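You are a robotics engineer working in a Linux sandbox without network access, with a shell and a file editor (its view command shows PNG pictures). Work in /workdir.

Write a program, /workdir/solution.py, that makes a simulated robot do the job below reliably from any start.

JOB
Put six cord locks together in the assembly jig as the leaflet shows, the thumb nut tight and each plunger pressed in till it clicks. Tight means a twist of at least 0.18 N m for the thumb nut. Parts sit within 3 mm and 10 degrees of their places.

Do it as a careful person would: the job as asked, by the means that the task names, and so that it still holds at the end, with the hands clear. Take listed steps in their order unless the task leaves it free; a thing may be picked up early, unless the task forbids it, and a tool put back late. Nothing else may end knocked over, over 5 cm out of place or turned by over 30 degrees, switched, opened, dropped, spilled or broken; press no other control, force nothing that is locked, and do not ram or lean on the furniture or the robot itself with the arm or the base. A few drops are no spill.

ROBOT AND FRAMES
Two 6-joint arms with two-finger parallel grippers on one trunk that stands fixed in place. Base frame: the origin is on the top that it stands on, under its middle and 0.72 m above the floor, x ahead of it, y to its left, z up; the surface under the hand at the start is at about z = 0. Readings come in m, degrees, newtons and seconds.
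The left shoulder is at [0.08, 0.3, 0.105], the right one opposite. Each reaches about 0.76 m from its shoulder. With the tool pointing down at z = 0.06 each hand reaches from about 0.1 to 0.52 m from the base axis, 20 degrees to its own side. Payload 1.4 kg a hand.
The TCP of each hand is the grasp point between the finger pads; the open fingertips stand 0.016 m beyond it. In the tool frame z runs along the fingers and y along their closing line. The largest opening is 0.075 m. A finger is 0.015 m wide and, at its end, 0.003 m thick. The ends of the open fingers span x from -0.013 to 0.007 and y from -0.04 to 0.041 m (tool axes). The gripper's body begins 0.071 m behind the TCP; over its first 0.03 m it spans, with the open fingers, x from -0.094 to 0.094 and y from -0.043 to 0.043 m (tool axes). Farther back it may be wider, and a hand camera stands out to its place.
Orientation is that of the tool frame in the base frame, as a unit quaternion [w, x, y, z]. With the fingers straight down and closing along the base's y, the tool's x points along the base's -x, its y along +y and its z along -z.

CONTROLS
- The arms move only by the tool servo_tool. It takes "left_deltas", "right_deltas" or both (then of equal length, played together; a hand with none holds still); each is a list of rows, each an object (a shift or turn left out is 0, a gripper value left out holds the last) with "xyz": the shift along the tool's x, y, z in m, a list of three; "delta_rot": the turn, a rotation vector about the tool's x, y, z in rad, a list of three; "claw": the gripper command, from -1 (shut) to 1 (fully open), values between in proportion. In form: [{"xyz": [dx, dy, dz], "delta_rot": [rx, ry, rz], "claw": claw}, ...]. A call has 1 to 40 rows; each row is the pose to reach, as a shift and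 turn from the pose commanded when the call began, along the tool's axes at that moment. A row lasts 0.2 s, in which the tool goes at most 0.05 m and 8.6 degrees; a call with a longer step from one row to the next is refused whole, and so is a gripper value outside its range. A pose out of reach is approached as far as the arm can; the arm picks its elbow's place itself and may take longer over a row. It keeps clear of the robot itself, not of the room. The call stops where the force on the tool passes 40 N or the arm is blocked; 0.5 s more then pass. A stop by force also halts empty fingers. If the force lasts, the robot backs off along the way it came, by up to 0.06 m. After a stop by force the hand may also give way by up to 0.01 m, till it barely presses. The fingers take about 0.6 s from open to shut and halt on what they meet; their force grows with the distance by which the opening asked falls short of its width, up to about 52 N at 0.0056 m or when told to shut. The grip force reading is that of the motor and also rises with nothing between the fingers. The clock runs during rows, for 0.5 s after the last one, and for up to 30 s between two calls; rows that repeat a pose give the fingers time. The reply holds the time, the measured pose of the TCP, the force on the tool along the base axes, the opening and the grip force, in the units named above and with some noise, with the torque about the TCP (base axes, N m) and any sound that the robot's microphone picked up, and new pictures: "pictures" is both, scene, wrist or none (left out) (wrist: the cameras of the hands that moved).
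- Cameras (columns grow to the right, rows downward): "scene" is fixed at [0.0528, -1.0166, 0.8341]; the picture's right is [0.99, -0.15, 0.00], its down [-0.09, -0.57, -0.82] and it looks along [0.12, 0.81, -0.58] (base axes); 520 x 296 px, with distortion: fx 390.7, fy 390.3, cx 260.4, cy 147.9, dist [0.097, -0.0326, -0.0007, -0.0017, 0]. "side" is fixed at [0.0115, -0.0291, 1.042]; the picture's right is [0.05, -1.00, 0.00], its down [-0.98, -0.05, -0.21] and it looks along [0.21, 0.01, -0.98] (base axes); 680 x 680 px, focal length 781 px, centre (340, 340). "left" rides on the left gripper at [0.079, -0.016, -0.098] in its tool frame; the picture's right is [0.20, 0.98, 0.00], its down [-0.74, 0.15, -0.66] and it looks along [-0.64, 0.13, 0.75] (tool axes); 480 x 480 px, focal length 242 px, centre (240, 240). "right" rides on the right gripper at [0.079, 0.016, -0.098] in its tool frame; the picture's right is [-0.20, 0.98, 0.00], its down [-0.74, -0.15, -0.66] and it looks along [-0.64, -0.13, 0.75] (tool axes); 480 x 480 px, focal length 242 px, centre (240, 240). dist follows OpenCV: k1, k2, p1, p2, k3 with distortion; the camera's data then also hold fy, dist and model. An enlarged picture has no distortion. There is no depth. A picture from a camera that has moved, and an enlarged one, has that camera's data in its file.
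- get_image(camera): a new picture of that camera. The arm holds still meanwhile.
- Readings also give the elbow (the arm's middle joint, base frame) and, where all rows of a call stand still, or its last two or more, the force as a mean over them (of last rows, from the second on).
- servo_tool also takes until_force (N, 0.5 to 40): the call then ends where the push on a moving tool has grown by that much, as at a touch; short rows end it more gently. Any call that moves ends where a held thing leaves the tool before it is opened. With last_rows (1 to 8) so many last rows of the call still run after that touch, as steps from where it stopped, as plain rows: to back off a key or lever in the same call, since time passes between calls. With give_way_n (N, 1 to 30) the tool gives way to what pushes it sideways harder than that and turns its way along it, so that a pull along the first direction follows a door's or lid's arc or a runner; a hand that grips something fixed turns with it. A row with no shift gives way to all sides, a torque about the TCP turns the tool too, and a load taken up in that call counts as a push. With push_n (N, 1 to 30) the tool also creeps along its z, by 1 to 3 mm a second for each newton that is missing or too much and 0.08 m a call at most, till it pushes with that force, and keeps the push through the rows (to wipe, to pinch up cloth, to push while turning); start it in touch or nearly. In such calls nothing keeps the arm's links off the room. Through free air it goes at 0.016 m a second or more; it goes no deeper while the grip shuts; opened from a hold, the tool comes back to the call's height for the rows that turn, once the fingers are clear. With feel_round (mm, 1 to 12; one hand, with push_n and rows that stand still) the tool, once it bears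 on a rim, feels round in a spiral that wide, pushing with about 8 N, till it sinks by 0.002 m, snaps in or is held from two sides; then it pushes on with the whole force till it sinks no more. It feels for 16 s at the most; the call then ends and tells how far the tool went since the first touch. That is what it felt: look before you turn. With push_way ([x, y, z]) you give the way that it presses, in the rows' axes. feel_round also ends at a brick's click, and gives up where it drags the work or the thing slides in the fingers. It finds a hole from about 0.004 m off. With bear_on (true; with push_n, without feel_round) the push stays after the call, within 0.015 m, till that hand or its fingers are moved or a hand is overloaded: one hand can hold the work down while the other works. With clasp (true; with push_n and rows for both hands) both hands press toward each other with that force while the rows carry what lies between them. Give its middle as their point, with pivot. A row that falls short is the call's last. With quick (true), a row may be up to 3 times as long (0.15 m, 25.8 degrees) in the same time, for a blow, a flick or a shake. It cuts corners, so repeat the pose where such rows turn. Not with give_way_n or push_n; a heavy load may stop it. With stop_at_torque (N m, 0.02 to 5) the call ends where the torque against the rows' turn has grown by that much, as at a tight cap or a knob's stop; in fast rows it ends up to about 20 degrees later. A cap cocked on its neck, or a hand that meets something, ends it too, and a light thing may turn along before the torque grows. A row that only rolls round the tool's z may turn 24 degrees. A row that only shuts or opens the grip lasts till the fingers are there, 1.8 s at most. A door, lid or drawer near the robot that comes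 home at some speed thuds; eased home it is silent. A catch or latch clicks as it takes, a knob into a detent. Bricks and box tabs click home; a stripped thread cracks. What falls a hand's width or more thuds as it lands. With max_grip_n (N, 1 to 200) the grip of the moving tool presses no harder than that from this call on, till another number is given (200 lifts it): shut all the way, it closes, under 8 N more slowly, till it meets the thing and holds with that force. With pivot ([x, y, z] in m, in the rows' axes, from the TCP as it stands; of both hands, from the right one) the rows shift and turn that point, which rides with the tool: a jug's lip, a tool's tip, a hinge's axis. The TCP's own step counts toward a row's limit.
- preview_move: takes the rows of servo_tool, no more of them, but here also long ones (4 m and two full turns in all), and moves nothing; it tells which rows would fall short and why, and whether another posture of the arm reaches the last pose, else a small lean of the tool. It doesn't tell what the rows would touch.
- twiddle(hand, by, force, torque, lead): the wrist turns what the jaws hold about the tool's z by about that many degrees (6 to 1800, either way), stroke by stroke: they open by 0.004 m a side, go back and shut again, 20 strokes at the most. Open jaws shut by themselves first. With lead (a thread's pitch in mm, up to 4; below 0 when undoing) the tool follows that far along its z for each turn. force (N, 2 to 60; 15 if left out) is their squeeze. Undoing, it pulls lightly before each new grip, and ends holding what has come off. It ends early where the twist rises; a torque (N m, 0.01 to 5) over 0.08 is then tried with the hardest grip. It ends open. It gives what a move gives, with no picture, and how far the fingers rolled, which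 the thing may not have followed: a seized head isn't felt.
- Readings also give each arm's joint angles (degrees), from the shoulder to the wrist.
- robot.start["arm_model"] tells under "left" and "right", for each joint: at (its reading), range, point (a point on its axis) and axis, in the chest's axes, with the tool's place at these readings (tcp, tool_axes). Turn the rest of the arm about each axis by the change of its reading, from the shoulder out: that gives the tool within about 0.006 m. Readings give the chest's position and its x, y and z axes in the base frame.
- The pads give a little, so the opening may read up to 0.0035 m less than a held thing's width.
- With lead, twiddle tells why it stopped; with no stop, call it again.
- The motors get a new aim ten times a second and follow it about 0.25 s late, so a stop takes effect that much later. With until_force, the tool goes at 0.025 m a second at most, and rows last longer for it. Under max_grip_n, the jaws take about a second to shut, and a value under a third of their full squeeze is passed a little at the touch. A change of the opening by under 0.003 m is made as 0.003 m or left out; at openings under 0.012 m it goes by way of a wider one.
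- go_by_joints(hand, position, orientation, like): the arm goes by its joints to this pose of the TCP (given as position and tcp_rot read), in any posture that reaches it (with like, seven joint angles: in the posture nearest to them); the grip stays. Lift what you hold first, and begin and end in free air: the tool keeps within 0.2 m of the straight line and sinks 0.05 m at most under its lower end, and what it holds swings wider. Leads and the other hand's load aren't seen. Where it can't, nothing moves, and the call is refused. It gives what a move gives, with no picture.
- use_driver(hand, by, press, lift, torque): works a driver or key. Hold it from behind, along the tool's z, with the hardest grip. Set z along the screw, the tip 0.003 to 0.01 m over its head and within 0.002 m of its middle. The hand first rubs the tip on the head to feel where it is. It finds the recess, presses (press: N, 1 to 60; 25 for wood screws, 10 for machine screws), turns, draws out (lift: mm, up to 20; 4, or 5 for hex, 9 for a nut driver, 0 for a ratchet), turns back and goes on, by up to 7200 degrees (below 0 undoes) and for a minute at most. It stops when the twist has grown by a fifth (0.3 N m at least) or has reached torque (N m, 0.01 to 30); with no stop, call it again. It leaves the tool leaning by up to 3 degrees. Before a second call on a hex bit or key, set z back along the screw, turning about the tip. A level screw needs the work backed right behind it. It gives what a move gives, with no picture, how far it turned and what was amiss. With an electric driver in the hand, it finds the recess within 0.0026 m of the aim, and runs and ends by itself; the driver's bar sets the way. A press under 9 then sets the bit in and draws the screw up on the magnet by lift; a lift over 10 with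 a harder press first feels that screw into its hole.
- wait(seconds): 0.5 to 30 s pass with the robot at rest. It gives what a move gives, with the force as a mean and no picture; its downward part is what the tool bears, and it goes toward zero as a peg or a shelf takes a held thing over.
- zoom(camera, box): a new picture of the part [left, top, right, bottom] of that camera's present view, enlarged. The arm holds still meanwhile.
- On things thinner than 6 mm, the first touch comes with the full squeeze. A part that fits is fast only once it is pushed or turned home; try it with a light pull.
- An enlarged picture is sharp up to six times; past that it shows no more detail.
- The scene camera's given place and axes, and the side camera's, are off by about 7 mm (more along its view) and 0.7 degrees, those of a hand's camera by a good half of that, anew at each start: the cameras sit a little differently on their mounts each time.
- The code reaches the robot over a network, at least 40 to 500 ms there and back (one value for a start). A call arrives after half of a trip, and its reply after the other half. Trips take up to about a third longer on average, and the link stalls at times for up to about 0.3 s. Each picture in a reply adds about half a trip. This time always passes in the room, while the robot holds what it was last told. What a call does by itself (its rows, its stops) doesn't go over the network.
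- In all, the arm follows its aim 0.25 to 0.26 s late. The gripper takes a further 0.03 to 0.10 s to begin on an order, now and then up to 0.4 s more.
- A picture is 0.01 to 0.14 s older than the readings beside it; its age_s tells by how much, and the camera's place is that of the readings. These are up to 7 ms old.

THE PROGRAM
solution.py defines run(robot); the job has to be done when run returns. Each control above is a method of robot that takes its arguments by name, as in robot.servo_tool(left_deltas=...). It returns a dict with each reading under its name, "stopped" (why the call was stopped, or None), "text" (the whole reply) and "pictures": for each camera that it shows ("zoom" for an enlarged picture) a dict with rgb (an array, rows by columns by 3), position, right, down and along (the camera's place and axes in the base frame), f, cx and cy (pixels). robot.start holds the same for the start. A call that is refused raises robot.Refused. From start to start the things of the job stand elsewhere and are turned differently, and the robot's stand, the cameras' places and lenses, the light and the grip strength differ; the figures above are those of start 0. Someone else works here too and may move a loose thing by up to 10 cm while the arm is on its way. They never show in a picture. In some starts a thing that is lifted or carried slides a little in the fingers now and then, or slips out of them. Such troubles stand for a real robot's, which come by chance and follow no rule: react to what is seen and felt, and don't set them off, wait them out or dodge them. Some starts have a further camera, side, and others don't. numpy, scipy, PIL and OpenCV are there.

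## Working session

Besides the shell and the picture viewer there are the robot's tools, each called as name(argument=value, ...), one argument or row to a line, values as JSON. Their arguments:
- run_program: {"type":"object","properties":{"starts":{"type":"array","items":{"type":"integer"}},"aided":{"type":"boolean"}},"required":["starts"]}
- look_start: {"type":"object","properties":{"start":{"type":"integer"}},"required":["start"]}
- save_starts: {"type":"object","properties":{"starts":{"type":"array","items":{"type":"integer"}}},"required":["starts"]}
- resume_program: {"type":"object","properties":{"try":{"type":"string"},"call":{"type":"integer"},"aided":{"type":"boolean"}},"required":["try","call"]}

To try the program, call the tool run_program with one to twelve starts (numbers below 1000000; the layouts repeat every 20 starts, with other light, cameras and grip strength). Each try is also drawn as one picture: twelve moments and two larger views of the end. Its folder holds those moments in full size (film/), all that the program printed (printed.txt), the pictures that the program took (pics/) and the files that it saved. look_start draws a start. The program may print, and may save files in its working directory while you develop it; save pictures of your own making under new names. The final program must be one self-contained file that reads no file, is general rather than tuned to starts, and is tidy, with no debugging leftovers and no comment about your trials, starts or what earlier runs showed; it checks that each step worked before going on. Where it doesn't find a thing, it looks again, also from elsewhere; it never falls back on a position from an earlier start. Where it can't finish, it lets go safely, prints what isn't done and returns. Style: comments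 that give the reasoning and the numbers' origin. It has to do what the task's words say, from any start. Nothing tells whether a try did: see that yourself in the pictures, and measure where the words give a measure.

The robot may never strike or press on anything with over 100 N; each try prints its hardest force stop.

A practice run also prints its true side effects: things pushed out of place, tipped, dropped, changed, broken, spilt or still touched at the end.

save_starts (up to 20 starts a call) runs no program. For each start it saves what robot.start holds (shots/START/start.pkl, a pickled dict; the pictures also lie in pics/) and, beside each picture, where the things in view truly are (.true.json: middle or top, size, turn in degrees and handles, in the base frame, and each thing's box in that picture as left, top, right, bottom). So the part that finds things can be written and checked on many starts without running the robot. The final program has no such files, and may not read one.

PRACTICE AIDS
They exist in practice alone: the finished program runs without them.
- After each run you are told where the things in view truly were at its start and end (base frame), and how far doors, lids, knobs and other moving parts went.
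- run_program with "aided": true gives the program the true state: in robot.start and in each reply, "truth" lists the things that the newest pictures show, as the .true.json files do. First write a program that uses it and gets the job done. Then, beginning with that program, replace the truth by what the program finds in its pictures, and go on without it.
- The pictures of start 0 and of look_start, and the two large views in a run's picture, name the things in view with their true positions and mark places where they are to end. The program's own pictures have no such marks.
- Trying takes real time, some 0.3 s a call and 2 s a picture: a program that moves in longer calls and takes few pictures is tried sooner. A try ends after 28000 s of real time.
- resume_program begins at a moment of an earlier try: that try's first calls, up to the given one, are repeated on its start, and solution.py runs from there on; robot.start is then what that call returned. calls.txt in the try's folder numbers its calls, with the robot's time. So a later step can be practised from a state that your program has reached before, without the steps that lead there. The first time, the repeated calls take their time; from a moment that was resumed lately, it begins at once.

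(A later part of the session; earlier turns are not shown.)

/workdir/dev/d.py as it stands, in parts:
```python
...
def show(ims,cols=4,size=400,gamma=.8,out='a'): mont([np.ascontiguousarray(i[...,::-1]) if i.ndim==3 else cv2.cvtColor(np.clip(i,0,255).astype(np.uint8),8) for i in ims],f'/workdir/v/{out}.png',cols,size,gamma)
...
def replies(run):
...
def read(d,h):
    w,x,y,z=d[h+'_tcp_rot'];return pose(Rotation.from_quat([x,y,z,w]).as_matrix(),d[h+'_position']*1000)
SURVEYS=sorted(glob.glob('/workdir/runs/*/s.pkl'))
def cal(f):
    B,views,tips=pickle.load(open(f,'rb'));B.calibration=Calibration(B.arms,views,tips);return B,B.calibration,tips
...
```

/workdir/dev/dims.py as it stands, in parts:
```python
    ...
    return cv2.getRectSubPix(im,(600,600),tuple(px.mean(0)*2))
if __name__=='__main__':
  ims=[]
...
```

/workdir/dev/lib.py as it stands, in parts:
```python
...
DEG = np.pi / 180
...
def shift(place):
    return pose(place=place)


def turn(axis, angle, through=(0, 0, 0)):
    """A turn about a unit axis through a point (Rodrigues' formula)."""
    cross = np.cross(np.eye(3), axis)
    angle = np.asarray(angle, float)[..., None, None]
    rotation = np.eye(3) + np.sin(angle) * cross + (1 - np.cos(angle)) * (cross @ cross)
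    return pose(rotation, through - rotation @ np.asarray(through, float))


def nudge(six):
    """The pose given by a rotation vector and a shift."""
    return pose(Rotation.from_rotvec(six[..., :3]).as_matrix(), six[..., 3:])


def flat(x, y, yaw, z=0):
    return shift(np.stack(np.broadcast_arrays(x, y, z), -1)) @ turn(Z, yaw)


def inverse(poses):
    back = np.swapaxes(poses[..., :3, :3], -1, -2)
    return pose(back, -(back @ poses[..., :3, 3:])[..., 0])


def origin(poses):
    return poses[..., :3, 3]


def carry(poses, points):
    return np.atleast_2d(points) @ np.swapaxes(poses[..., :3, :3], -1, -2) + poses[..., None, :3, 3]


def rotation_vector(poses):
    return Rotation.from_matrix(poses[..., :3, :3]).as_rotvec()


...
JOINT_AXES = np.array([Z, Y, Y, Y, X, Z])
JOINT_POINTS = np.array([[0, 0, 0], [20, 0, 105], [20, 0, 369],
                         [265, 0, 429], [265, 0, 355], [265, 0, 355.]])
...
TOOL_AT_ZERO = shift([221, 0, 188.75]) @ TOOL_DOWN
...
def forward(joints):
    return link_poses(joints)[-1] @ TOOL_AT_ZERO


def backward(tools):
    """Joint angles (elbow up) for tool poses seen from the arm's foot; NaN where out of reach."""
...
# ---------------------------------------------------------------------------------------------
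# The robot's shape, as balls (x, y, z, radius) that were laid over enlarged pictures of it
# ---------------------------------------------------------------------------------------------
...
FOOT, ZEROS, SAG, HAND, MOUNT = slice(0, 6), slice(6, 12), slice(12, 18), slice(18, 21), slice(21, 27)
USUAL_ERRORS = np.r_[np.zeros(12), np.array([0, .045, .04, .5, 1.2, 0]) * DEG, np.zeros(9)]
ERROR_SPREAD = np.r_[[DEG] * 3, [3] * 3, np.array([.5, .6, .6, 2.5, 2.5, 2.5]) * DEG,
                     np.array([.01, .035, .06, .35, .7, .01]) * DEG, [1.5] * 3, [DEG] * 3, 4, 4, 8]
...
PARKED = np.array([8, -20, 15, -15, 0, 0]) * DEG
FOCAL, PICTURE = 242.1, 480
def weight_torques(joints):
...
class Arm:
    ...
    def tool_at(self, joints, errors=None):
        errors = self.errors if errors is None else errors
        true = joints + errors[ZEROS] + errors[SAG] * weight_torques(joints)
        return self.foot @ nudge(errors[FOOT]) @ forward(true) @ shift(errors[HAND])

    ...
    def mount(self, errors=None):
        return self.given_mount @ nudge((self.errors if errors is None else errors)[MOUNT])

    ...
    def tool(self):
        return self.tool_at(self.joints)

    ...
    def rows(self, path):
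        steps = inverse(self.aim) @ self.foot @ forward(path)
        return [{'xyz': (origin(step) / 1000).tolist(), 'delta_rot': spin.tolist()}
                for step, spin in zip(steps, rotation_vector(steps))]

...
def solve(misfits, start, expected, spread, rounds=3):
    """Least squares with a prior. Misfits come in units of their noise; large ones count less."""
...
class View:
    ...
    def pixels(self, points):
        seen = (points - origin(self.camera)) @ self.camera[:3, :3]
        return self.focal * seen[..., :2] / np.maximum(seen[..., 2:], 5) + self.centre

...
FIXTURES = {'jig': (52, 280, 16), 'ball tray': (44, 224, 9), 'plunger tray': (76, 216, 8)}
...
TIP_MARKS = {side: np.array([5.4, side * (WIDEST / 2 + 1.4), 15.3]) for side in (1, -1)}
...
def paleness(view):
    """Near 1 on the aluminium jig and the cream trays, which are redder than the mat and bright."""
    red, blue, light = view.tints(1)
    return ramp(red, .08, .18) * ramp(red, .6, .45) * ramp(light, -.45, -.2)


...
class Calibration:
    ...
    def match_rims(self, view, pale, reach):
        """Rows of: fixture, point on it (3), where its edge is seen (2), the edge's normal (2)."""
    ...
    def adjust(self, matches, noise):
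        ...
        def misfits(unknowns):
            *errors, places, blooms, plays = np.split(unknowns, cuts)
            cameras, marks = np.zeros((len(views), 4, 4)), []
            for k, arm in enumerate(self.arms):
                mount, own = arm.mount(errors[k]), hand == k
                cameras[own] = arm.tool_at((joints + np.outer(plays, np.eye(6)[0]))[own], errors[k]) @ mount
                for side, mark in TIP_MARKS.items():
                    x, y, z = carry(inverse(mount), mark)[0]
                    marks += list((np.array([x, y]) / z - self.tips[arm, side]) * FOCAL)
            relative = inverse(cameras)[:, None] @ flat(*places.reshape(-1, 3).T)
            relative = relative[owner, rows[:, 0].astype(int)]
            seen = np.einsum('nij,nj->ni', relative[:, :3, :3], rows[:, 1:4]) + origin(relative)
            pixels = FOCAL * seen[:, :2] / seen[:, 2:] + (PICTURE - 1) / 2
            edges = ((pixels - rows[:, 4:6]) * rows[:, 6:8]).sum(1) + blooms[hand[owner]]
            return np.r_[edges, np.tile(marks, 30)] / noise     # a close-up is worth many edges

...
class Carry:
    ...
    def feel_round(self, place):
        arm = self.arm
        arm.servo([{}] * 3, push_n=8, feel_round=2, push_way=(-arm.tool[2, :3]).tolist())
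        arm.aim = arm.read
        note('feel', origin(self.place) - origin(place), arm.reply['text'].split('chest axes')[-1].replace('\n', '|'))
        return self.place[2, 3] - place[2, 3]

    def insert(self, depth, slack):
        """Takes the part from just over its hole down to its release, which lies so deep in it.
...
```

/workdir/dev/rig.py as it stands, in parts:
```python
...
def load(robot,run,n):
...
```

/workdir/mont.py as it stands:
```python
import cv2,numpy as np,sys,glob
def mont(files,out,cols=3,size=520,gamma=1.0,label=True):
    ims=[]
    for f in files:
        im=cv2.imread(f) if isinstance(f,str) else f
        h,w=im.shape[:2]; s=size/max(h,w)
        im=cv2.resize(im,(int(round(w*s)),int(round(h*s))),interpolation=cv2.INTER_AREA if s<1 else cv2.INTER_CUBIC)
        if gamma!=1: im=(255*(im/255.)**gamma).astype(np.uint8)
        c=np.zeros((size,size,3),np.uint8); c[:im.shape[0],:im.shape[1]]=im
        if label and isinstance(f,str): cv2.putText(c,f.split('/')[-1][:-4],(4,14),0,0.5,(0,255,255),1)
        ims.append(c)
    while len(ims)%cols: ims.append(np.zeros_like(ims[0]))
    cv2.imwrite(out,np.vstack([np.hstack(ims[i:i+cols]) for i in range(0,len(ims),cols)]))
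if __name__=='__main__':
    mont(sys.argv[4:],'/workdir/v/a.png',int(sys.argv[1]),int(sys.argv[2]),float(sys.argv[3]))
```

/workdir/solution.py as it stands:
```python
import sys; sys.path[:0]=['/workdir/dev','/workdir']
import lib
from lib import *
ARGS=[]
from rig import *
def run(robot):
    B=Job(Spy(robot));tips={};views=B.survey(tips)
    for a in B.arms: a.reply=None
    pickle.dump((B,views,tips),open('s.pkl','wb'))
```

```bash
cd /workdir && cat > /tmp/t.py <<'EOF'
import sys; sys.path.insert(0,'dev')
from d import *
for n in (213,210,211):
    B=pickle.load(open(f'runs/029_start{n}/c.pkl','rb'));C=B.calibration
    for a in C.arms:
        res={};pv=[];pl=[]
        for v in C.views:
            if v.arm is not a: continue
            r=C.match_rims(v,paleness(v),4);P=carry(flat(*C.places.T)[r[:,0].astype(int)],r[:,None,1:4])[:,0];e=((r[:,4:6]-v.pixels(P))*r[:,6:8]).sum(1)-C.blooms[C.arms.index(a)]
            pv.append(np.median(abs(e)) if len(e) else 0);pl.append(rotation_vector(v.tool@inverse(a.tool_at(v.joints)))[2]/DEG)
            for k,s in enumerate(FIXTURES.values()):
                for j,m in enumerate([r[:,1]==s[0]/2,r[:,1]==-s[0]/2,r[:,2]==s[1]/2,r[:,2]==-s[1]/2]): res.setdefault((k,j),[]).extend(e[m&(r[:,0]==k)])
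        print(n,a.hand[0],np.array([np.median(x) if x else 9 for x in res.values()]));print('    ',np.array(pv));print('    ',np.array(pl))
EOF
python3 /tmp/t.py
```

```text
213 l [-0.02 -0.06 -0.7   0.13  0.01  0.09  0.03 -0.07 -0.06 -0.03  0.06  0.28]
     [0.   0.1  0.   0.12 0.4  0.08 0.11 0.12 0.11 0.08 0.07 0.15 0.12 0.35]
     [ 0.    0.22  0.    0.03  0.07  0.21  0.16 -0.16 -0.09 -0.07  0.15 -0.16 -0.05 -0.32]
213 r [-0.03  0.04 -2.62  1.47  0.12  0.05  0.69  0.   -0.09 -0.08 -0.07 -0.14]
     [0.   0.2  0.   0.   0.11 0.15 0.16 0.14 0.13 0.15 0.08 0.25 0.13 0.04]
     [ 0.    0.3   0.    0.   -0.37 -0.19  0.2  -0.08  0.18  0.05 -0.18 -0.14  0.08  0.17]
210 l [-0.02  0.    0.1   0.12 -0.02  0.04 -0.03 -0.02 -0.04 -0.02 -0.02  0.04]
     [0.23 0.05 0.   0.   0.29 0.08 0.07 0.09 0.1  0.1  0.06 0.11 0.1  0.2 ]
     [-0.15  0.17  0.    0.    0.16  0.28  0.16 -0.23  0.05 -0.09  0.08 -0.07 -0.04 -0.28]
210 r [-0.03  0.01  0.13 -0.07  0.04 -0.62 -0.06  0.    0.03 -0.05  0.07  0.06]
     [0.   0.13 0.   0.   0.05 0.14 0.15 0.13 0.09 0.09 0.11 0.26 0.2  1.86]
     [ 0.    0.04  0.    0.   -0.2  -0.23 -0.03 -0.13  0.16  0.28 -0.27 -0.23  0.43  0.22]
211 l [-0.   -0.02  0.07 -0.02  0.03  0.05  0.02  0.03 -0.04 -0.02 -0.    0.07]
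     [0.   0.05 0.   0.06 0.08 0.07 0.07 0.09 0.08 0.06 0.09 0.09 0.07 0.08]
     [ 0.   -0.02  0.   -0.02  0.22  0.22  0.08 -0.22 -0.05 -0.06  0.07 -0.02 -0.04 -0.15]
211 r [-0.03  0.    0.17  0.08  0.06 -0.04  9.   -0.04 -0.    0.02  0.01  0.  ]
     [0.   0.09 0.   0.   0.12 0.1  0.11 0.09 0.05 0.08 0.09 0.12 0.08 0.06]
     [ 0.    0.04  0.   -0.07 -0.16 -0.24 -0.11  0.05  0.09  0.12 -0.12  0.01  0.11  0.29]
```

```bash
cd /workdir && cat > dev/t11.py <<'EOF'
import sys; sys.path.insert(0,'dev')
from d import *
# which extra error terms explain the survey best
EX={'gain':[.01]*6,'dir':[.3*DEG]*6,'grav':[.3*DEG]*6,'len':[2]*6,'tw':[.4*DEG]*6}
def model(arm,J,D,e,x):
    T=weight_torques(J);q=J+e[ZEROS]+e[SAG]*T+x['gain']*J+x['dir']*D+x['grav']*np.tanh(T/.03)
    M=arm.foot@nudge(e[FOOT]);L=x['len'];W=x['tw']
    pre=[np.eye(4),shift([L[0],L[5],0])@turn(X,W[0],JOINT_POINTS[1]),shift([0,0,L[1]])@turn(Z,W[1],JOINT_POINTS[2])@turn(X,W[4],JOINT_POINTS[2]),shift([L[2],0,0])@turn(X,W[2],JOINT_POINTS[3])@turn(Z,W[5],JOINT_POINTS[3]),shift([L[4],0,L[3]])@turn(Z,W[3],JOINT_POINTS[4]),np.eye(4)]
    for k in range(6): M=M@pre[k]@turn(JOINT_AXES[k],q[...,k],JOINT_POINTS[k])
    return M@TOOL_AT_ZERO@shift(e[HAND])
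def fit(C,use,play=.14):
    views=C.views;hand=np.array([C.arms.index(v.arm) for v in views]);J=np.array([v.joints for v in views])
    D=np.vstack([np.tanh(np.diff(np.vstack([PARKED*a.mirror,J[hand==k]]),axis=0)/DEG) for k,a in enumerate(C.arms)])
    sp=np.r_[ERROR_SPREAD,np.concatenate([np.array(EX[k])*use.get(k,1e-4) for k in EX])];n=len(sp);z=np.zeros(30)
    rest=np.r_[C.places.ravel(),C.blooms,np.zeros(28)];u=np.r_[C.arms[0].errors,z,C.arms[1].errors,z,rest];ex=np.r_[USUAL_ERRORS,z,USUAL_ERRORS,z,rest];S=np.r_[sp,sp,[50,50,.3]*3,.3,.3,np.full(28,play*DEG)]
    def cams(u):
        c=np.zeros((28,4,4))
        for k,a in enumerate(C.arms):
            e=u[k*n:k*n+n];c[hand==k]=model(a,(J+np.outer(u[-28:],np.eye(6)[0]))[hand==k],D[hand==k],e,dict(zip(EX,e[27:].reshape(5,6))))@a.mount(e)
        return c
    for reach in (4,2,2):
        M=[C.match_rims(v,p,reach) for v,p in zip(views,C.pale)];rows=np.vstack(M);owner=np.repeat(np.arange(28),[len(m) for m in M])
        def mis(u):
            rel=(inverse(cams(u))[:,None]@flat(*u[2*n:2*n+9].reshape(-1,3).T))[owner,rows[:,0].astype(int)]
            seen=np.einsum('nij,nj->ni',rel[:,:3,:3],rows[:,1:4])+origin(rel);px=FOCAL*seen[:,:2]/seen[:,2:]+239.5;marks=[]
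            for k,a in enumerate(C.arms):
                for s,m in TIP_MARKS.items():
                    p=carry(inverse(a.mount(u[k*n:])),m)[0];marks+=list((p[:2]/p[2]-C.tips[a,s])*FOCAL)
            return np.r_[((px-rows[:,4:6])*rows[:,6:8]).sum(1)+u[2*n+9:2*n+11][hand[owner]],np.tile(marks,30)]/(reach/6)
        u=solve(mis,u,ex,S,5);C.places=u[2*n:2*n+9].reshape(-1,3)
        for v,c in zip(views,cams(u)): v.camera=c
    return np.mean(np.minimum(abs(mis(u))/3,.5)),[dict(zip(EX,u[k*n+27:k*n+n].reshape(5,6)),sag=u[k*n:][SAG]) for k in (0,1)]
if __name__=='__main__':
  for s in sys.argv[1:]:
    C=pickle.load(open(f'runs/029_start{s}/c.pkl','rb')).calibration;C.pale=[paleness(v) for v in C.views];out='%s base %.3f\n'%(s,fit(C,{})[0])
    for k in EX:
        m,x=fit(C,{k:1});out+='  %s %.3f %s %s J3 %s\n'%(k,m,*[(y[k]/EX[k][0]).round(1) for y in x],np.array([y['sag'][2]/DEG for y in x]))
    print(out,end='')
EOF
python3 dev/t11.py 213 211 & python3 dev/t11.py 210; wait
```

```text
210 base 0.135
  gain 0.130 [-0.2  0.6 -0.1 -0.3  0.2 -0.1] [-0.6 -1.5 -0.2 -0.4 -0.9 -0.1] J3 [-0.18  0.11]
  dir 0.118 [-0.5 -0.1 -0.1 -0.1 -0.3  0.1] [-0.4 -0.1 -0.1 -0.2  0.3 -0.2] J3 [-0.11  0.17]
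  grav 0.123 [ 0.   0.1  0.6  0.2 -0.   0. ] [ 0.   0.2 -0.9 -0.5  0.7  0. ] J3 [-0.13  0.18]
  len 0.117 [-1.3  0.   1.4  0.4  0.5  0.3] [ 1.9 -0.3 -1.2 -1.6 -0.7  0.3] J3 [0.02 0.07]
  tw 0.116 [ 0.4 -0.6  0.6 -0.1 -0.4 -0.3] [ 0.2 -1.   0.5  0.7  0.6 -0.1] J3 [-0.17  0.16]
213 base 0.147
  gain 0.133 [-0.   1.5  0.5  0.3 -0.  -0.2] [ 0.3 -0.7 -0.3  0.3  0.4 -0.2] J3 [-0.17  0.25]
  dir 0.121 [-0.6  0.6  0.2 -0.1 -0.5  0.3] [-0.2  0.4  0.1 -0.1  0.2 -0.3] J3 [-0.07  0.15]
  grav 0.122 [ 0.   0.2  0.5  0.5 -0.5  0. ] [ 0.   0.2 -1.4  0.3  0.7  0. ] J3 [-0.05  0.31]
  len 0.114 [-2.3  0.7  2.3  0.2  0.6  0.6] [ 2.5  0.  -0.9 -2.6  0.2 -1.1] J3 [0.04 0.2 ]
  tw 0.118 [ 0.9 -1.2  1.4  0.1 -0.7 -0.1] [-0.3 -0.6 -0.6  1.2  0.7 -0.3] J3 [-0.14  0.25]
211 base 0.093
  gain 0.090 [-0.2 -0.4 -0.3 -0.3  0.6  0. ] [-0.4 -0.1 -0.2 -0.4  0.3  0. ] J3 [-0.02 -0.06]
  dir 0.090 [-0.3 -0.2 -0.1  0.   0.  -0. ] [-0.4  0.   0.1  0.  -0.1  0.1] J3 [ 0.05 -0.04]
  grav 0.093 [0.  0.  0.5 0.  0.1 0. ] [ 0.   0.1 -0.1  0.1  0.2  0. ] J3 [-0.05 -0.05]
  len 0.087 [-0.1 -0.4  0.  -0.9  0.5 -0.3] [ 0.1 -0.2 -0.  -0.2  0.6 -0. ] J3 [0.03 0.02]
  tw 0.087 [-0.1  0.4  0.4 -0.1 -0.5  0.1] [-0.2 -0.5 -0.2  0.5  0.3 -0. ] J3 [ 0.01 -0.03]
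```

```bash
cd /workdir && cat > /tmp/t.py <<'EOF'
import sys; sys.path.insert(0,'dev')
from t11 import *
for s in sys.argv[1:]:
    C=pickle.load(open(f'runs/029_start{s}/c.pkl','rb')).calibration;C.pale=[paleness(v) for v in C.views];out=''
    for use,play in (({'len':1,'tw':1},.14),({'len':1,'tw':1,'dir':1},.02),({'len':1,'tw':1,'dir':1,'gain':1},.02),({'len':1,'tw':1,'dir':1,'gain':1,'grav':1},.02)):
        m,x=fit(C,use,play);out+='%s %s %.3f\n'%(s,list(use),m)
    for k in EX: out+='  %s %s %s\n'%(k,*[(y[k]/EX[k][0]).round(1) for y in x])
    print(out,*[y['sag']/DEG for y in x])
EOF
python3 /tmp/t.py 213 202 & python3 /tmp/t.py 210; wait
```

```text
210 ['len', 'tw'] 0.097
210 ['len', 'tw', 'dir'] 0.100
210 ['len', 'tw', 'dir', 'gain'] 0.096
210 ['len', 'tw', 'dir', 'gain', 'grav'] 0.089
  gain [ 0.2  0.4  0.3  0.3  1.1 -0. ] [-0.3 -0.9 -0.8 -1.7  0.5 -0. ]
  dir [-0.4 -0.4 -0.2 -0.1 -0.3  0. ] [-0.3 -0.1 -0.2 -0.3 -0.2 -0.1]
  grav [0.  0.2 0.2 0.1 0.8 0. ] [ 0.  -0.  -0.7  0.2  0.7  0. ]
  len [-0.9 -0.6  0.6 -0.2  0.3 -0.8] [ 1.8  0.9 -0.6 -1.3 -1.1  1.7]
  tw [ 0.4 -0.4  0.6  0.   0.4 -0.1] [ 0.7 -0.5 -0.4  0.9  0.1 -0.1]
 [0.   0.05 0.03 0.83 0.79 0.  ] [ 0.    0.06  0.08 -0.01  0.81  0.  ]
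213 ['len', 'tw'] 0.109
213 ['len', 'tw', 'dir'] 0.110
213 ['len', 'tw', 'dir', 'gain'] 0.106
213 ['len', 'tw', 'dir', 'gain', 'grav'] 0.097
  gain [0.1 0.4 0.3 0.4 0.5 0. ] [ 0.6 -0.3 -0.8 -1.1  0.6 -0.1]
  dir [-0.5 -0.2 -0.2 -0.3 -0.2  0.1] [-0.5  0.2 -0.2 -0.3 -0.1 -0.4]
  grav [0.  0.1 0.1 0.4 0.3 0. ] [ 0.  -0.4 -0.4  0.4 -0.4  0. ]
  len [-1.4 -0.1  1.1 -0.7  0.5  0.7] [ 2.1  1.2 -1.5 -1.   0.2  2.5]
  tw [ 1.4 -0.3 -0.4 -0.  -0.2  0.1] [ 3.4 -1.7 -1.   2.3  0.9 -2.2]
 [0.   0.05 0.02 0.65 0.88 0.  ] [0.   0.05 0.1  0.48 1.13 0.  ]
202 ['len', 'tw'] 0.092
202 ['len', 'tw', 'dir'] 0.091
202 ['len', 'tw', 'dir', 'gain'] 0.088
202 ['len', 'tw', 'dir', 'gain', 'grav'] 0.082
  gain [ 0.  -0.2 -0.1 -0.2  0.8 -0. ] [-0.1 -0.1  0.1  0.2  0.4  0. ]
  dir [-0.3 -0.1 -0.1 -0.1 -0.1  0.1] [-0.4 -0.1 -0.   0.1 -0.2  0.1]
  grav [ 0.  -0.  -0.2  0.2  0.4  0. ] [ 0.   0.2 -0.4  0.3  0.4  0. ]
  len [-0.2 -0.3  0.4 -0.9 -0.4 -1. ] [-0.1  0.1 -0.2  0.  -0.5  0.8]
  tw [ 0.1  0.   0.4 -0.1  0.2  0.2] [ 0.1  0.1 -0.3  0.5 -0.2  0.2]
 [0.   0.05 0.03 0.68 0.87 0.  ] [0.   0.04 0.02 0.45 1.05 0.  ]
```

```bash
cd /workdir && cat > /tmp/t.py <<'EOF'
import sys; sys.path.insert(0,'dev')
from d import *
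ims=[]
for f in SURVEYS:
    B,C,tips=cal(f);R=replies(f.split('/')[-2]);out=[]
    for a in B.arms:
        vs=[v for v in C.views if v.arm is a];rs=[read(d,a.hand) for d in R.values() if 'pictures' in d['call'] and a.hand+'_deltas' in d['call']]
        E=np.array([inverse(r)@a.foot@forward(v.joints) for r,v in zip(rs,vs)])
        ds=[d for d in R.values() if 'pictures' in d['call'] and a.hand+'_deltas' in d['call']]
        out+=[vs[0].focal,abs(origin(E)).max().round(1),(abs(rotation_vector(E)).max()/DEG).round(2)]
    print(f[-9:-6],*out,ds[0]['chest position'],np.array(list(C.tips.values())).ravel()*242)
    if f[-9:-6] in ('210','213','211'): ims+=[C.views[k].rgb for k in (6,20,24)]
show(ims,5,310,1)
EOF
python3 /tmp/t.py
```

```text
201 242.1 1.3 0.1 242.1 1.1 0.12 [-0.  -0.   0.1] [ 75.12 -17.01 -60.65 -40.62  67.85 -37.71 -66.15 -14.92]
202 242.1 1.0 0.19 242.1 1.1 0.2 [-0.  -0.   0.1] [ 61.15 -18.46 -73.89 -41.97  67.33 -33.51 -69.87 -10.04]
203 242.1 1.2 0.21 242.1 0.9 0.2 [-0.   0.   0.1] [ 63.52 -17.66 -74.43 -42.01  73.17 -49.46 -57.83 -25.94]
204 242.1 1.0 0.12 242.1 1.1 0.1 [ 0.  -0.   0.1] [ 71.06 -14.27 -66.33 -38.04  74.9  -39.58 -63.77 -15.74]
206 242.1 1.1 0.22 242.1 1.1 0.17 [-0.   0.   0.1] [ 65.3  -25.79 -70.88 -49.29  68.27 -43.76 -74.51 -19.15]
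207 242.1 1.0 0.12 242.1 1.0 0.15 [-0.   0.   0.1] [ 60.   -12.31 -76.73 -35.55  69.16 -48.88 -64.6  -24.42]
208 242.1 1.1 0.15 242.1 1.1 0.18 [ 0.  -0.   0.1] [ 65.31 -16.47 -71.17 -39.23  70.36 -43.44 -75.3  -18.42]
209 242.1 1.2 0.14 242.1 1.0 0.11 [-0.  -0.   0.1] [ 65.35 -21.15 -79.55 -46.06  71.98 -49.1  -71.39 -22.1 ]
210 242.1 1.0 0.24 242.1 1.3 0.25 [ 0.  -0.   0.1] [ 77.27  -8.94 -67.6  -33.59  76.75 -47.57 -70.91 -21.27]
211 242.1 1.0 0.19 242.1 1.2 0.19 [-0.  -0.   0.1] [ 67.68 -17.31 -70.85 -39.82  68.26 -45.26 -69.87 -20.94]
212 242.1 1.0 0.14 242.1 1.1 0.14 [-0.   -0.    0.11] [ 65.86 -16.48 -73.28 -40.87  60.19 -45.09 -67.48 -21.85]
213 242.1 1.2 0.24 242.1 1.0 0.21 [ 0.   -0.    0.11] [ 76.71 -25.93 -67.98 -52.67  75.5  -52.48 -64.01 -27.07]
```

View /workdir/v/a.png

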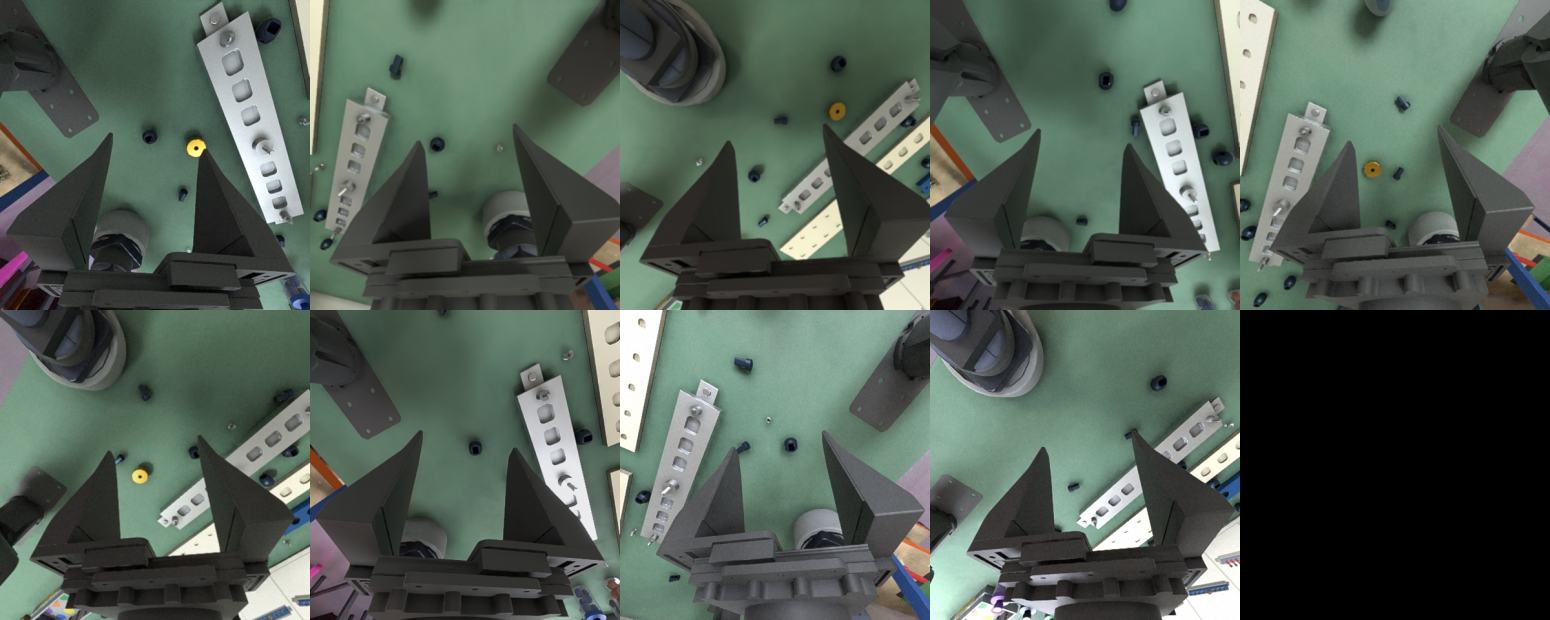

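```bash
cd /workdir && cat > /tmp/t.py <<'EOF'
import sys; sys.path.insert(0,'dev')
from d import *
for f in SURVEYS:
    if f[-9:-6] not in ('210','213','211','201'): continue
    B,views,_=pickle.load(open(f,'rb'));R=replies(f.split('/')[-2])
    for a in B.arms:
        vs=[v for v in views if v.arm is a];ds=[d for d in R.values() if 'pictures' in d['call'] and a.hand+'_deltas' in d['call']];rs=[read(d,a.hand) for d in ds]
        E=np.array([inverse(r)@a.foot@forward(v.joints) for r,v in zip(rs,vs)])
        J=backward(inverse(a.foot)@np.array(rs))/DEG;Q=np.array([d[a.hand+'_joint angles'] for d in ds])[:,[0,1,3,4,5,6]]
        sg=np.sign([np.corrcoef(J[:,k],Q[:,k])[0,1] for k in range(6)]);D=J-sg*Q
        print(f[-9:-6],origin(E).mean(0),origin(E).std(0),(D.mean(0)+45)%90-45,D.std(0))
    print(ds[0]['chest position']*1000,ds[0]['chest axes'].ravel()*1000)
EOF
python3 /tmp/t.py
sed -i "s/px=FOCAL\*seen\[:,:2\]\/seen\[:,2:\]+239.5/px=(FOCAL*(1+FF[0]*u[[27,n+27]][hand[owner]]))[:,None]*seen[:,:2]\/seen[:,2:]+239.5/; s/(p\[:2\]\/p\[2\]-C.tips/(p[:2]\/p[2]*(1+FF[0]*u[k*n+27])-C.tips/; s/x\['gain'\]\*J/x['gain']*J*(FF[0]==0)/; s/^EX=/FF=[0];EX=/" dev/t11.py
cat > /tmp/t.py <<'EOF'
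import sys; sys.path.insert(0,'dev')
from t11 import *
FF[0]=3
for s in sys.argv[1:]:
    C=pickle.load(open(f'runs/029_start{s}/c.pkl','rb')).calibration;C.pale=[paleness(v) for v in C.views]
    m,x=fit(C,{'gain':1});print(s,m,[y['gain'][0]*3 for y in x],[y['sag']/DEG for y in x])
EOF
python3 /tmp/t.py 213 211 & python3 /tmp/t.py 210; wait
```

```text
201 [ 0.08 -0.32  0.82] [0.17 0.12 0.18] [-0.01 -0.   -0.01 -0.    0.    0.01] [0.03 0.05 0.05 0.05 0.05 0.07]
201 [ 0.01 -0.18 -0.84] [0.08 0.15 0.15] [ 0.02  0.02 -0.01  0.01 -0.03 -0.03] [0.02 0.07 0.07 0.04 0.04 0.06]
[ -0.   -0.1 105. ] [1000.    0.    0.    0. 1000.    0.    0.    0. 1000.]
210 [ 0.1  -0.41  0.7 ] [0.41 0.25 0.25] [-0.    0.   -0.01 -0.01  0.01 -0.  ] [0.05 0.06 0.07 0.06 0.05 0.07]
210 [-0.04 -0.3  -0.81] [0.28 0.19 0.26] [-0.01 -0.01 -0.01 -0.    0.01  0.04] [0.05 0.07 0.09 0.08 0.06 0.06]
[  0.1  -0.  104.9] [1000.    0.    0.    0. 1000.    0.    0.    0. 1000.]
211 [ 0.1  -0.37  0.73] [0.2  0.11 0.17] [ 0.    0.01 -0.01  0.01  0.02  0.  ] [0.05 0.06 0.09 0.07 0.06 0.09]
211 [-0.05 -0.21 -0.86] [0.21 0.14 0.16] [ 0.02 -0.01  0.01 -0.02  0.01 -0.02] [0.04 0.05 0.06 0.06 0.07 0.09]
[ -0.2  -0.1 104.9] [1000.    0.    0.    0. 1000.    0.    0.    0. 1000.]
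213 [ 0.12 -0.46  0.79] [0.34 0.22 0.2 ] [ 0.01  0.04 -0.02  0.03 -0.02 -0.03] [0.05 0.08 0.09 0.07 0.05 0.08]
213 [-0.05 -0.32 -0.8 ] [0.24 0.29 0.17] [-0.    0.01 -0.02  0.01 -0.02 -0.  ] [0.04 0.05 0.07 0.06 0.05 0.07]
[  0.   -0.2 105.1] [1000.    0.    0.    0. 1000.    0.    0.    0. 1000.]
210 0.13089021924545935 [np.float64(-0.005447377903014122), np.float64(0.006556481296334574)] [array([ 0.  ,  0.04, -0.15,  1.06,  0.78,  0.  ]), array([0.  , 0.04, 0.13, 0.76, 2.49, 0.  ])]
213 0.12416264325807493 [np.float64(-0.0006111286894642386), np.float64(0.030158963941969583)] [array([ 0.  ,  0.05, -0.1 ,  0.97,  0.4 ,  0.  ]), array([0.  , 0.11, 0.1 , 0.79, 0.72, 0.  ])]
211 0.0916928486428202 [np.float64(-0.006889802448133614), np.float64(-0.0008389341577817067)] [array([ 0.  ,  0.04, -0.02,  0.98,  1.55,  0.  ]), array([ 0.  ,  0.05, -0.04,  0.84,  1.25,  0.  ])]
```

```bash
cd /workdir && cat > /tmp/t.py <<'EOF'
import sys; sys.path.insert(0,'dev')
from d import *
M={'left':[],'right':[]};Wd={'left':[],'right':[]}
for f in SURVEYS:
    B,views,tips=pickle.load(open(f,'rb'));R=replies(f.split('/')[-2]);out=[]
    for a in B.arms:
        vs=[v for v in views if v.arm is a];ds=[d for d in R.values() if 'pictures' in d['call'] and a.hand+'_deltas' in d['call']];rs=np.array([read(d,a.hand) for d in ds])
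        J=np.array([v.joints for v in vs]);cam=a.foot@forward(J)@a.given_mount;M[a.hand]+=list(inverse(rs@a.given_mount)@cam);Wd[a.hand]+=list(origin(inverse(rs)@cam))
        J1,J2=(np.array([v.joints for v in tips[a,s]]) for s in (1,-1))
        out+=[(origin(forward(J1))-origin(forward(J[1::2]))).std(0),(origin(forward(J2))-origin(forward(J1))).std(0)]
    if f[-9:-6] in ('210','213','211','201'): print(f[-9:-6],*out)
for h in M: print(h,np.mean(Wd[h],0),np.std(Wd[h],0),rotation_vector(np.array(M[h])).mean(0)/DEG,rotation_vector(np.array(M[h])).std(0)/DEG)
EOF
python3 /tmp/t.py
```

```text
201 [0.02 0.04 0.05] [0. 0. 0.] [0.15 0.13 0.34] [0. 0. 0.]
210 [0.04 0.01 0.  ] [0. 0. 0.] [0.03 0.06 0.07] [0. 0. 0.]
211 [0.01 0.01 0.05] [0. 0. 0.] [0.11 0.14 0.07] [0. 0. 0.]
213 [0.11 0.09 0.05] [0.   0.01 0.  ] [0.   0.04 0.06] [0. 0. 0.]
left [ 78.58 -16.59 -97.74] [0.16 0.18 0.17] [-0. -0. -0.] [0.09 0.08 0.07]
right [ 78.45  15.94 -99.3 ] [0.16 0.16 0.15] [ 0.    0.   -0.01] [0.09 0.08 0.07]
```

```bash
cd /workdir && ls && wc -l src/*.py && cat build.py && cat dev/rig.py && cat exp/full.py
```

```text
build.py
dev
exp
mont.py
pics
runs
shots
solution.py
src
start0
v
    19 src/a_head.py
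   125 src/b_geometry.py
    55 src/c_body.py
   164 src/d_arm.py
   103 src/e_view.py
   230 src/f_calib.py
   115 src/g_shapes.py
   184 src/h_parts.py
   174 src/i_scene.py
   239 src/j_plan.py
   157 src/k_bench.py
   186 src/l_hands.py
   278 src/m_job.py
  2029 total
"""build.py [experiment.py]: src/*.py -> dev/lib.py and solution.py; '-' builds the lib only. note(...) lines are dev only."""
import glob,sys,re
text='\n\n'.join(open(f).read().rstrip('\n')+'\n' for f in sorted(glob.glob('/workdir/src/*.py')))
open('/workdir/dev/lib.py','w').write(text+'\nfrom rig import note\n')
if sys.argv[1:]==[]: open('/workdir/solution.py','w').write(re.sub(r'(?m)^ *note\(.*\n','',text))
elif sys.argv[1]!='-':
    open('/workdir/solution.py','w').write("import sys; sys.path[:0]=['/workdir/dev','/workdir']\nimport lib\nfrom lib import *\nARGS=%r\n"%sys.argv[2:]+open(sys.argv[1]).read())
"""dev harness: counts calls, keeps truth, checkpoints."""
import pickle,os,time,numpy as np
np.set_printoptions(precision=2,suppress=True,linewidth=190)
T0=time.time();CAP=[4000]
class Spy:
    def __init__(s,robot,n=0): s.r=robot;s.n=n;s.truth={};s.start=robot.start;s.Refused=robot.Refused;s.last=[];SPY[0]=s
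    def __reduce__(s): return (str,('',))
    def __getattr__(s,k):
        def f(**kw):
            if time.time()-T0>CAP[0]: raise SystemError('time cap')
            s.n+=1;r=getattr(s.r,k)(**kw)
            open('replies.txt','a').write('%d %s %s || %s\n'%(s.n,k,{a:(len(b),b[-1]) if 'deltas' in a else b for a,b in kw.items()},r.get('text','').replace('\n',' | ')))
            if r.get('truth'): s.last=r['truth']
            return r
        return f
    def near(s,name,p):
        c=[t for t in s.last if name in t['name']]
        if not c: return None
        t=min(c,key=lambda t:np.linalg.norm(np.array(t['centre'])*1000-p));return (np.array(t['centre'])*1000).round(1),t.get('yaw'),t.get('tilt')
def save(B):
    os.makedirs('ck',exist_ok=True);V=B.calibration.views;B.calibration.views=[];R=[a.reply for a in B.arms]
    for a in B.arms: a.reply=None
    pickle.dump(B,open('ck/%d.pkl'%B.robot.n,'wb'));B.calibration.views=V
    for a,r in zip(B.arms,R): a.reply=r
def load(robot,run,n):
    B=pickle.load(open(f'/workdir/runs/{run}/ck/{n}.pkl','rb'));B.robot=Spy(robot,n)
    for a in B.arms: a.robot=B.robot;a.refused=getattr(a,'refused',[])
    r=robot.start if 'left_position' in robot.start else B.robot.wait(seconds=.5)
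    for a in B.arms:
        old=a.read;a.note(r)
        if abs(old-a.read).max()>1: print('DIVERGED',a.hand,(old-a.read)[:3,3]);a.aim=a.read
    import lib
    for p in B.scene.parts:
        p.shape={s.name:s for s in lib.GRIPS}[p.shape.name]
        if 'place' in p.__dict__: p.place=p.__dict__.pop('place')
    return B
SPY=[None];NT=[];NI=[0]
def note(*a,view=None):
    import cv2,lib
    n=SPY[0].n if SPY[0] else 0
    if a[0]=='TROUBLE':
        NT.append(1)
        if len(NT)>9: CAP[0]=0
    if a[0]=='inspect':
        NI[0]=0 if a[-1] else NI[0]+1
        if NI[0]>90: CAP[0]=0
    if a[0]=='CHECKPOINT': save(a[1]);a=('ck','%.0f'%time.process_time())
    s=' '.join('%.2f'%x if isinstance(x,(float,np.floating)) else str(x) for x in a)
    open('log.txt','a').write(f'{n} {s}\n')
    if view:
        v,S,T=view;os.makedirs('v',exist_ok=True);im=v.rgb.copy()
        if S is not None:
            for p in v.pixels(lib.carry(T,S.edges(v,T)[0])): cv2.circle(im,tuple((np.clip(p,-99,999)*16).astype(int)),12,(255,60,0),-1,16,4)
        cv2.putText(im,f'{n} {s[:24]}',(3,24),0,.8,(255,255,0),2);cv2.imwrite('v/%04d_%s.jpg'%(n,a[0]),im[...,::-1])
        arm,v.arm=v.arm,None;pickle.dump((v,S and S.name,T),open('v/%04d_%s.pkl'%(n,a[0]),'wb'));v.arm=arm
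from rig import *
import resource
def run(robot):
    t0=time.time()
    if ARGS:
        B=load(robot,ARGS[0],int(ARGS[1]));lib.Job,J=(lambda r:B),lib.Job;do=B.do
        def do2(): lib.Job=J;del B.do;do()
        B.do=do2
    try: lib.run(B.robot if ARGS else Spy(robot))
    finally: print('real %.0f cpu %.0f MB %d'%(time.time()-t0,time.process_time(),resource.getrusage(0).ru_maxrss/1000))
```

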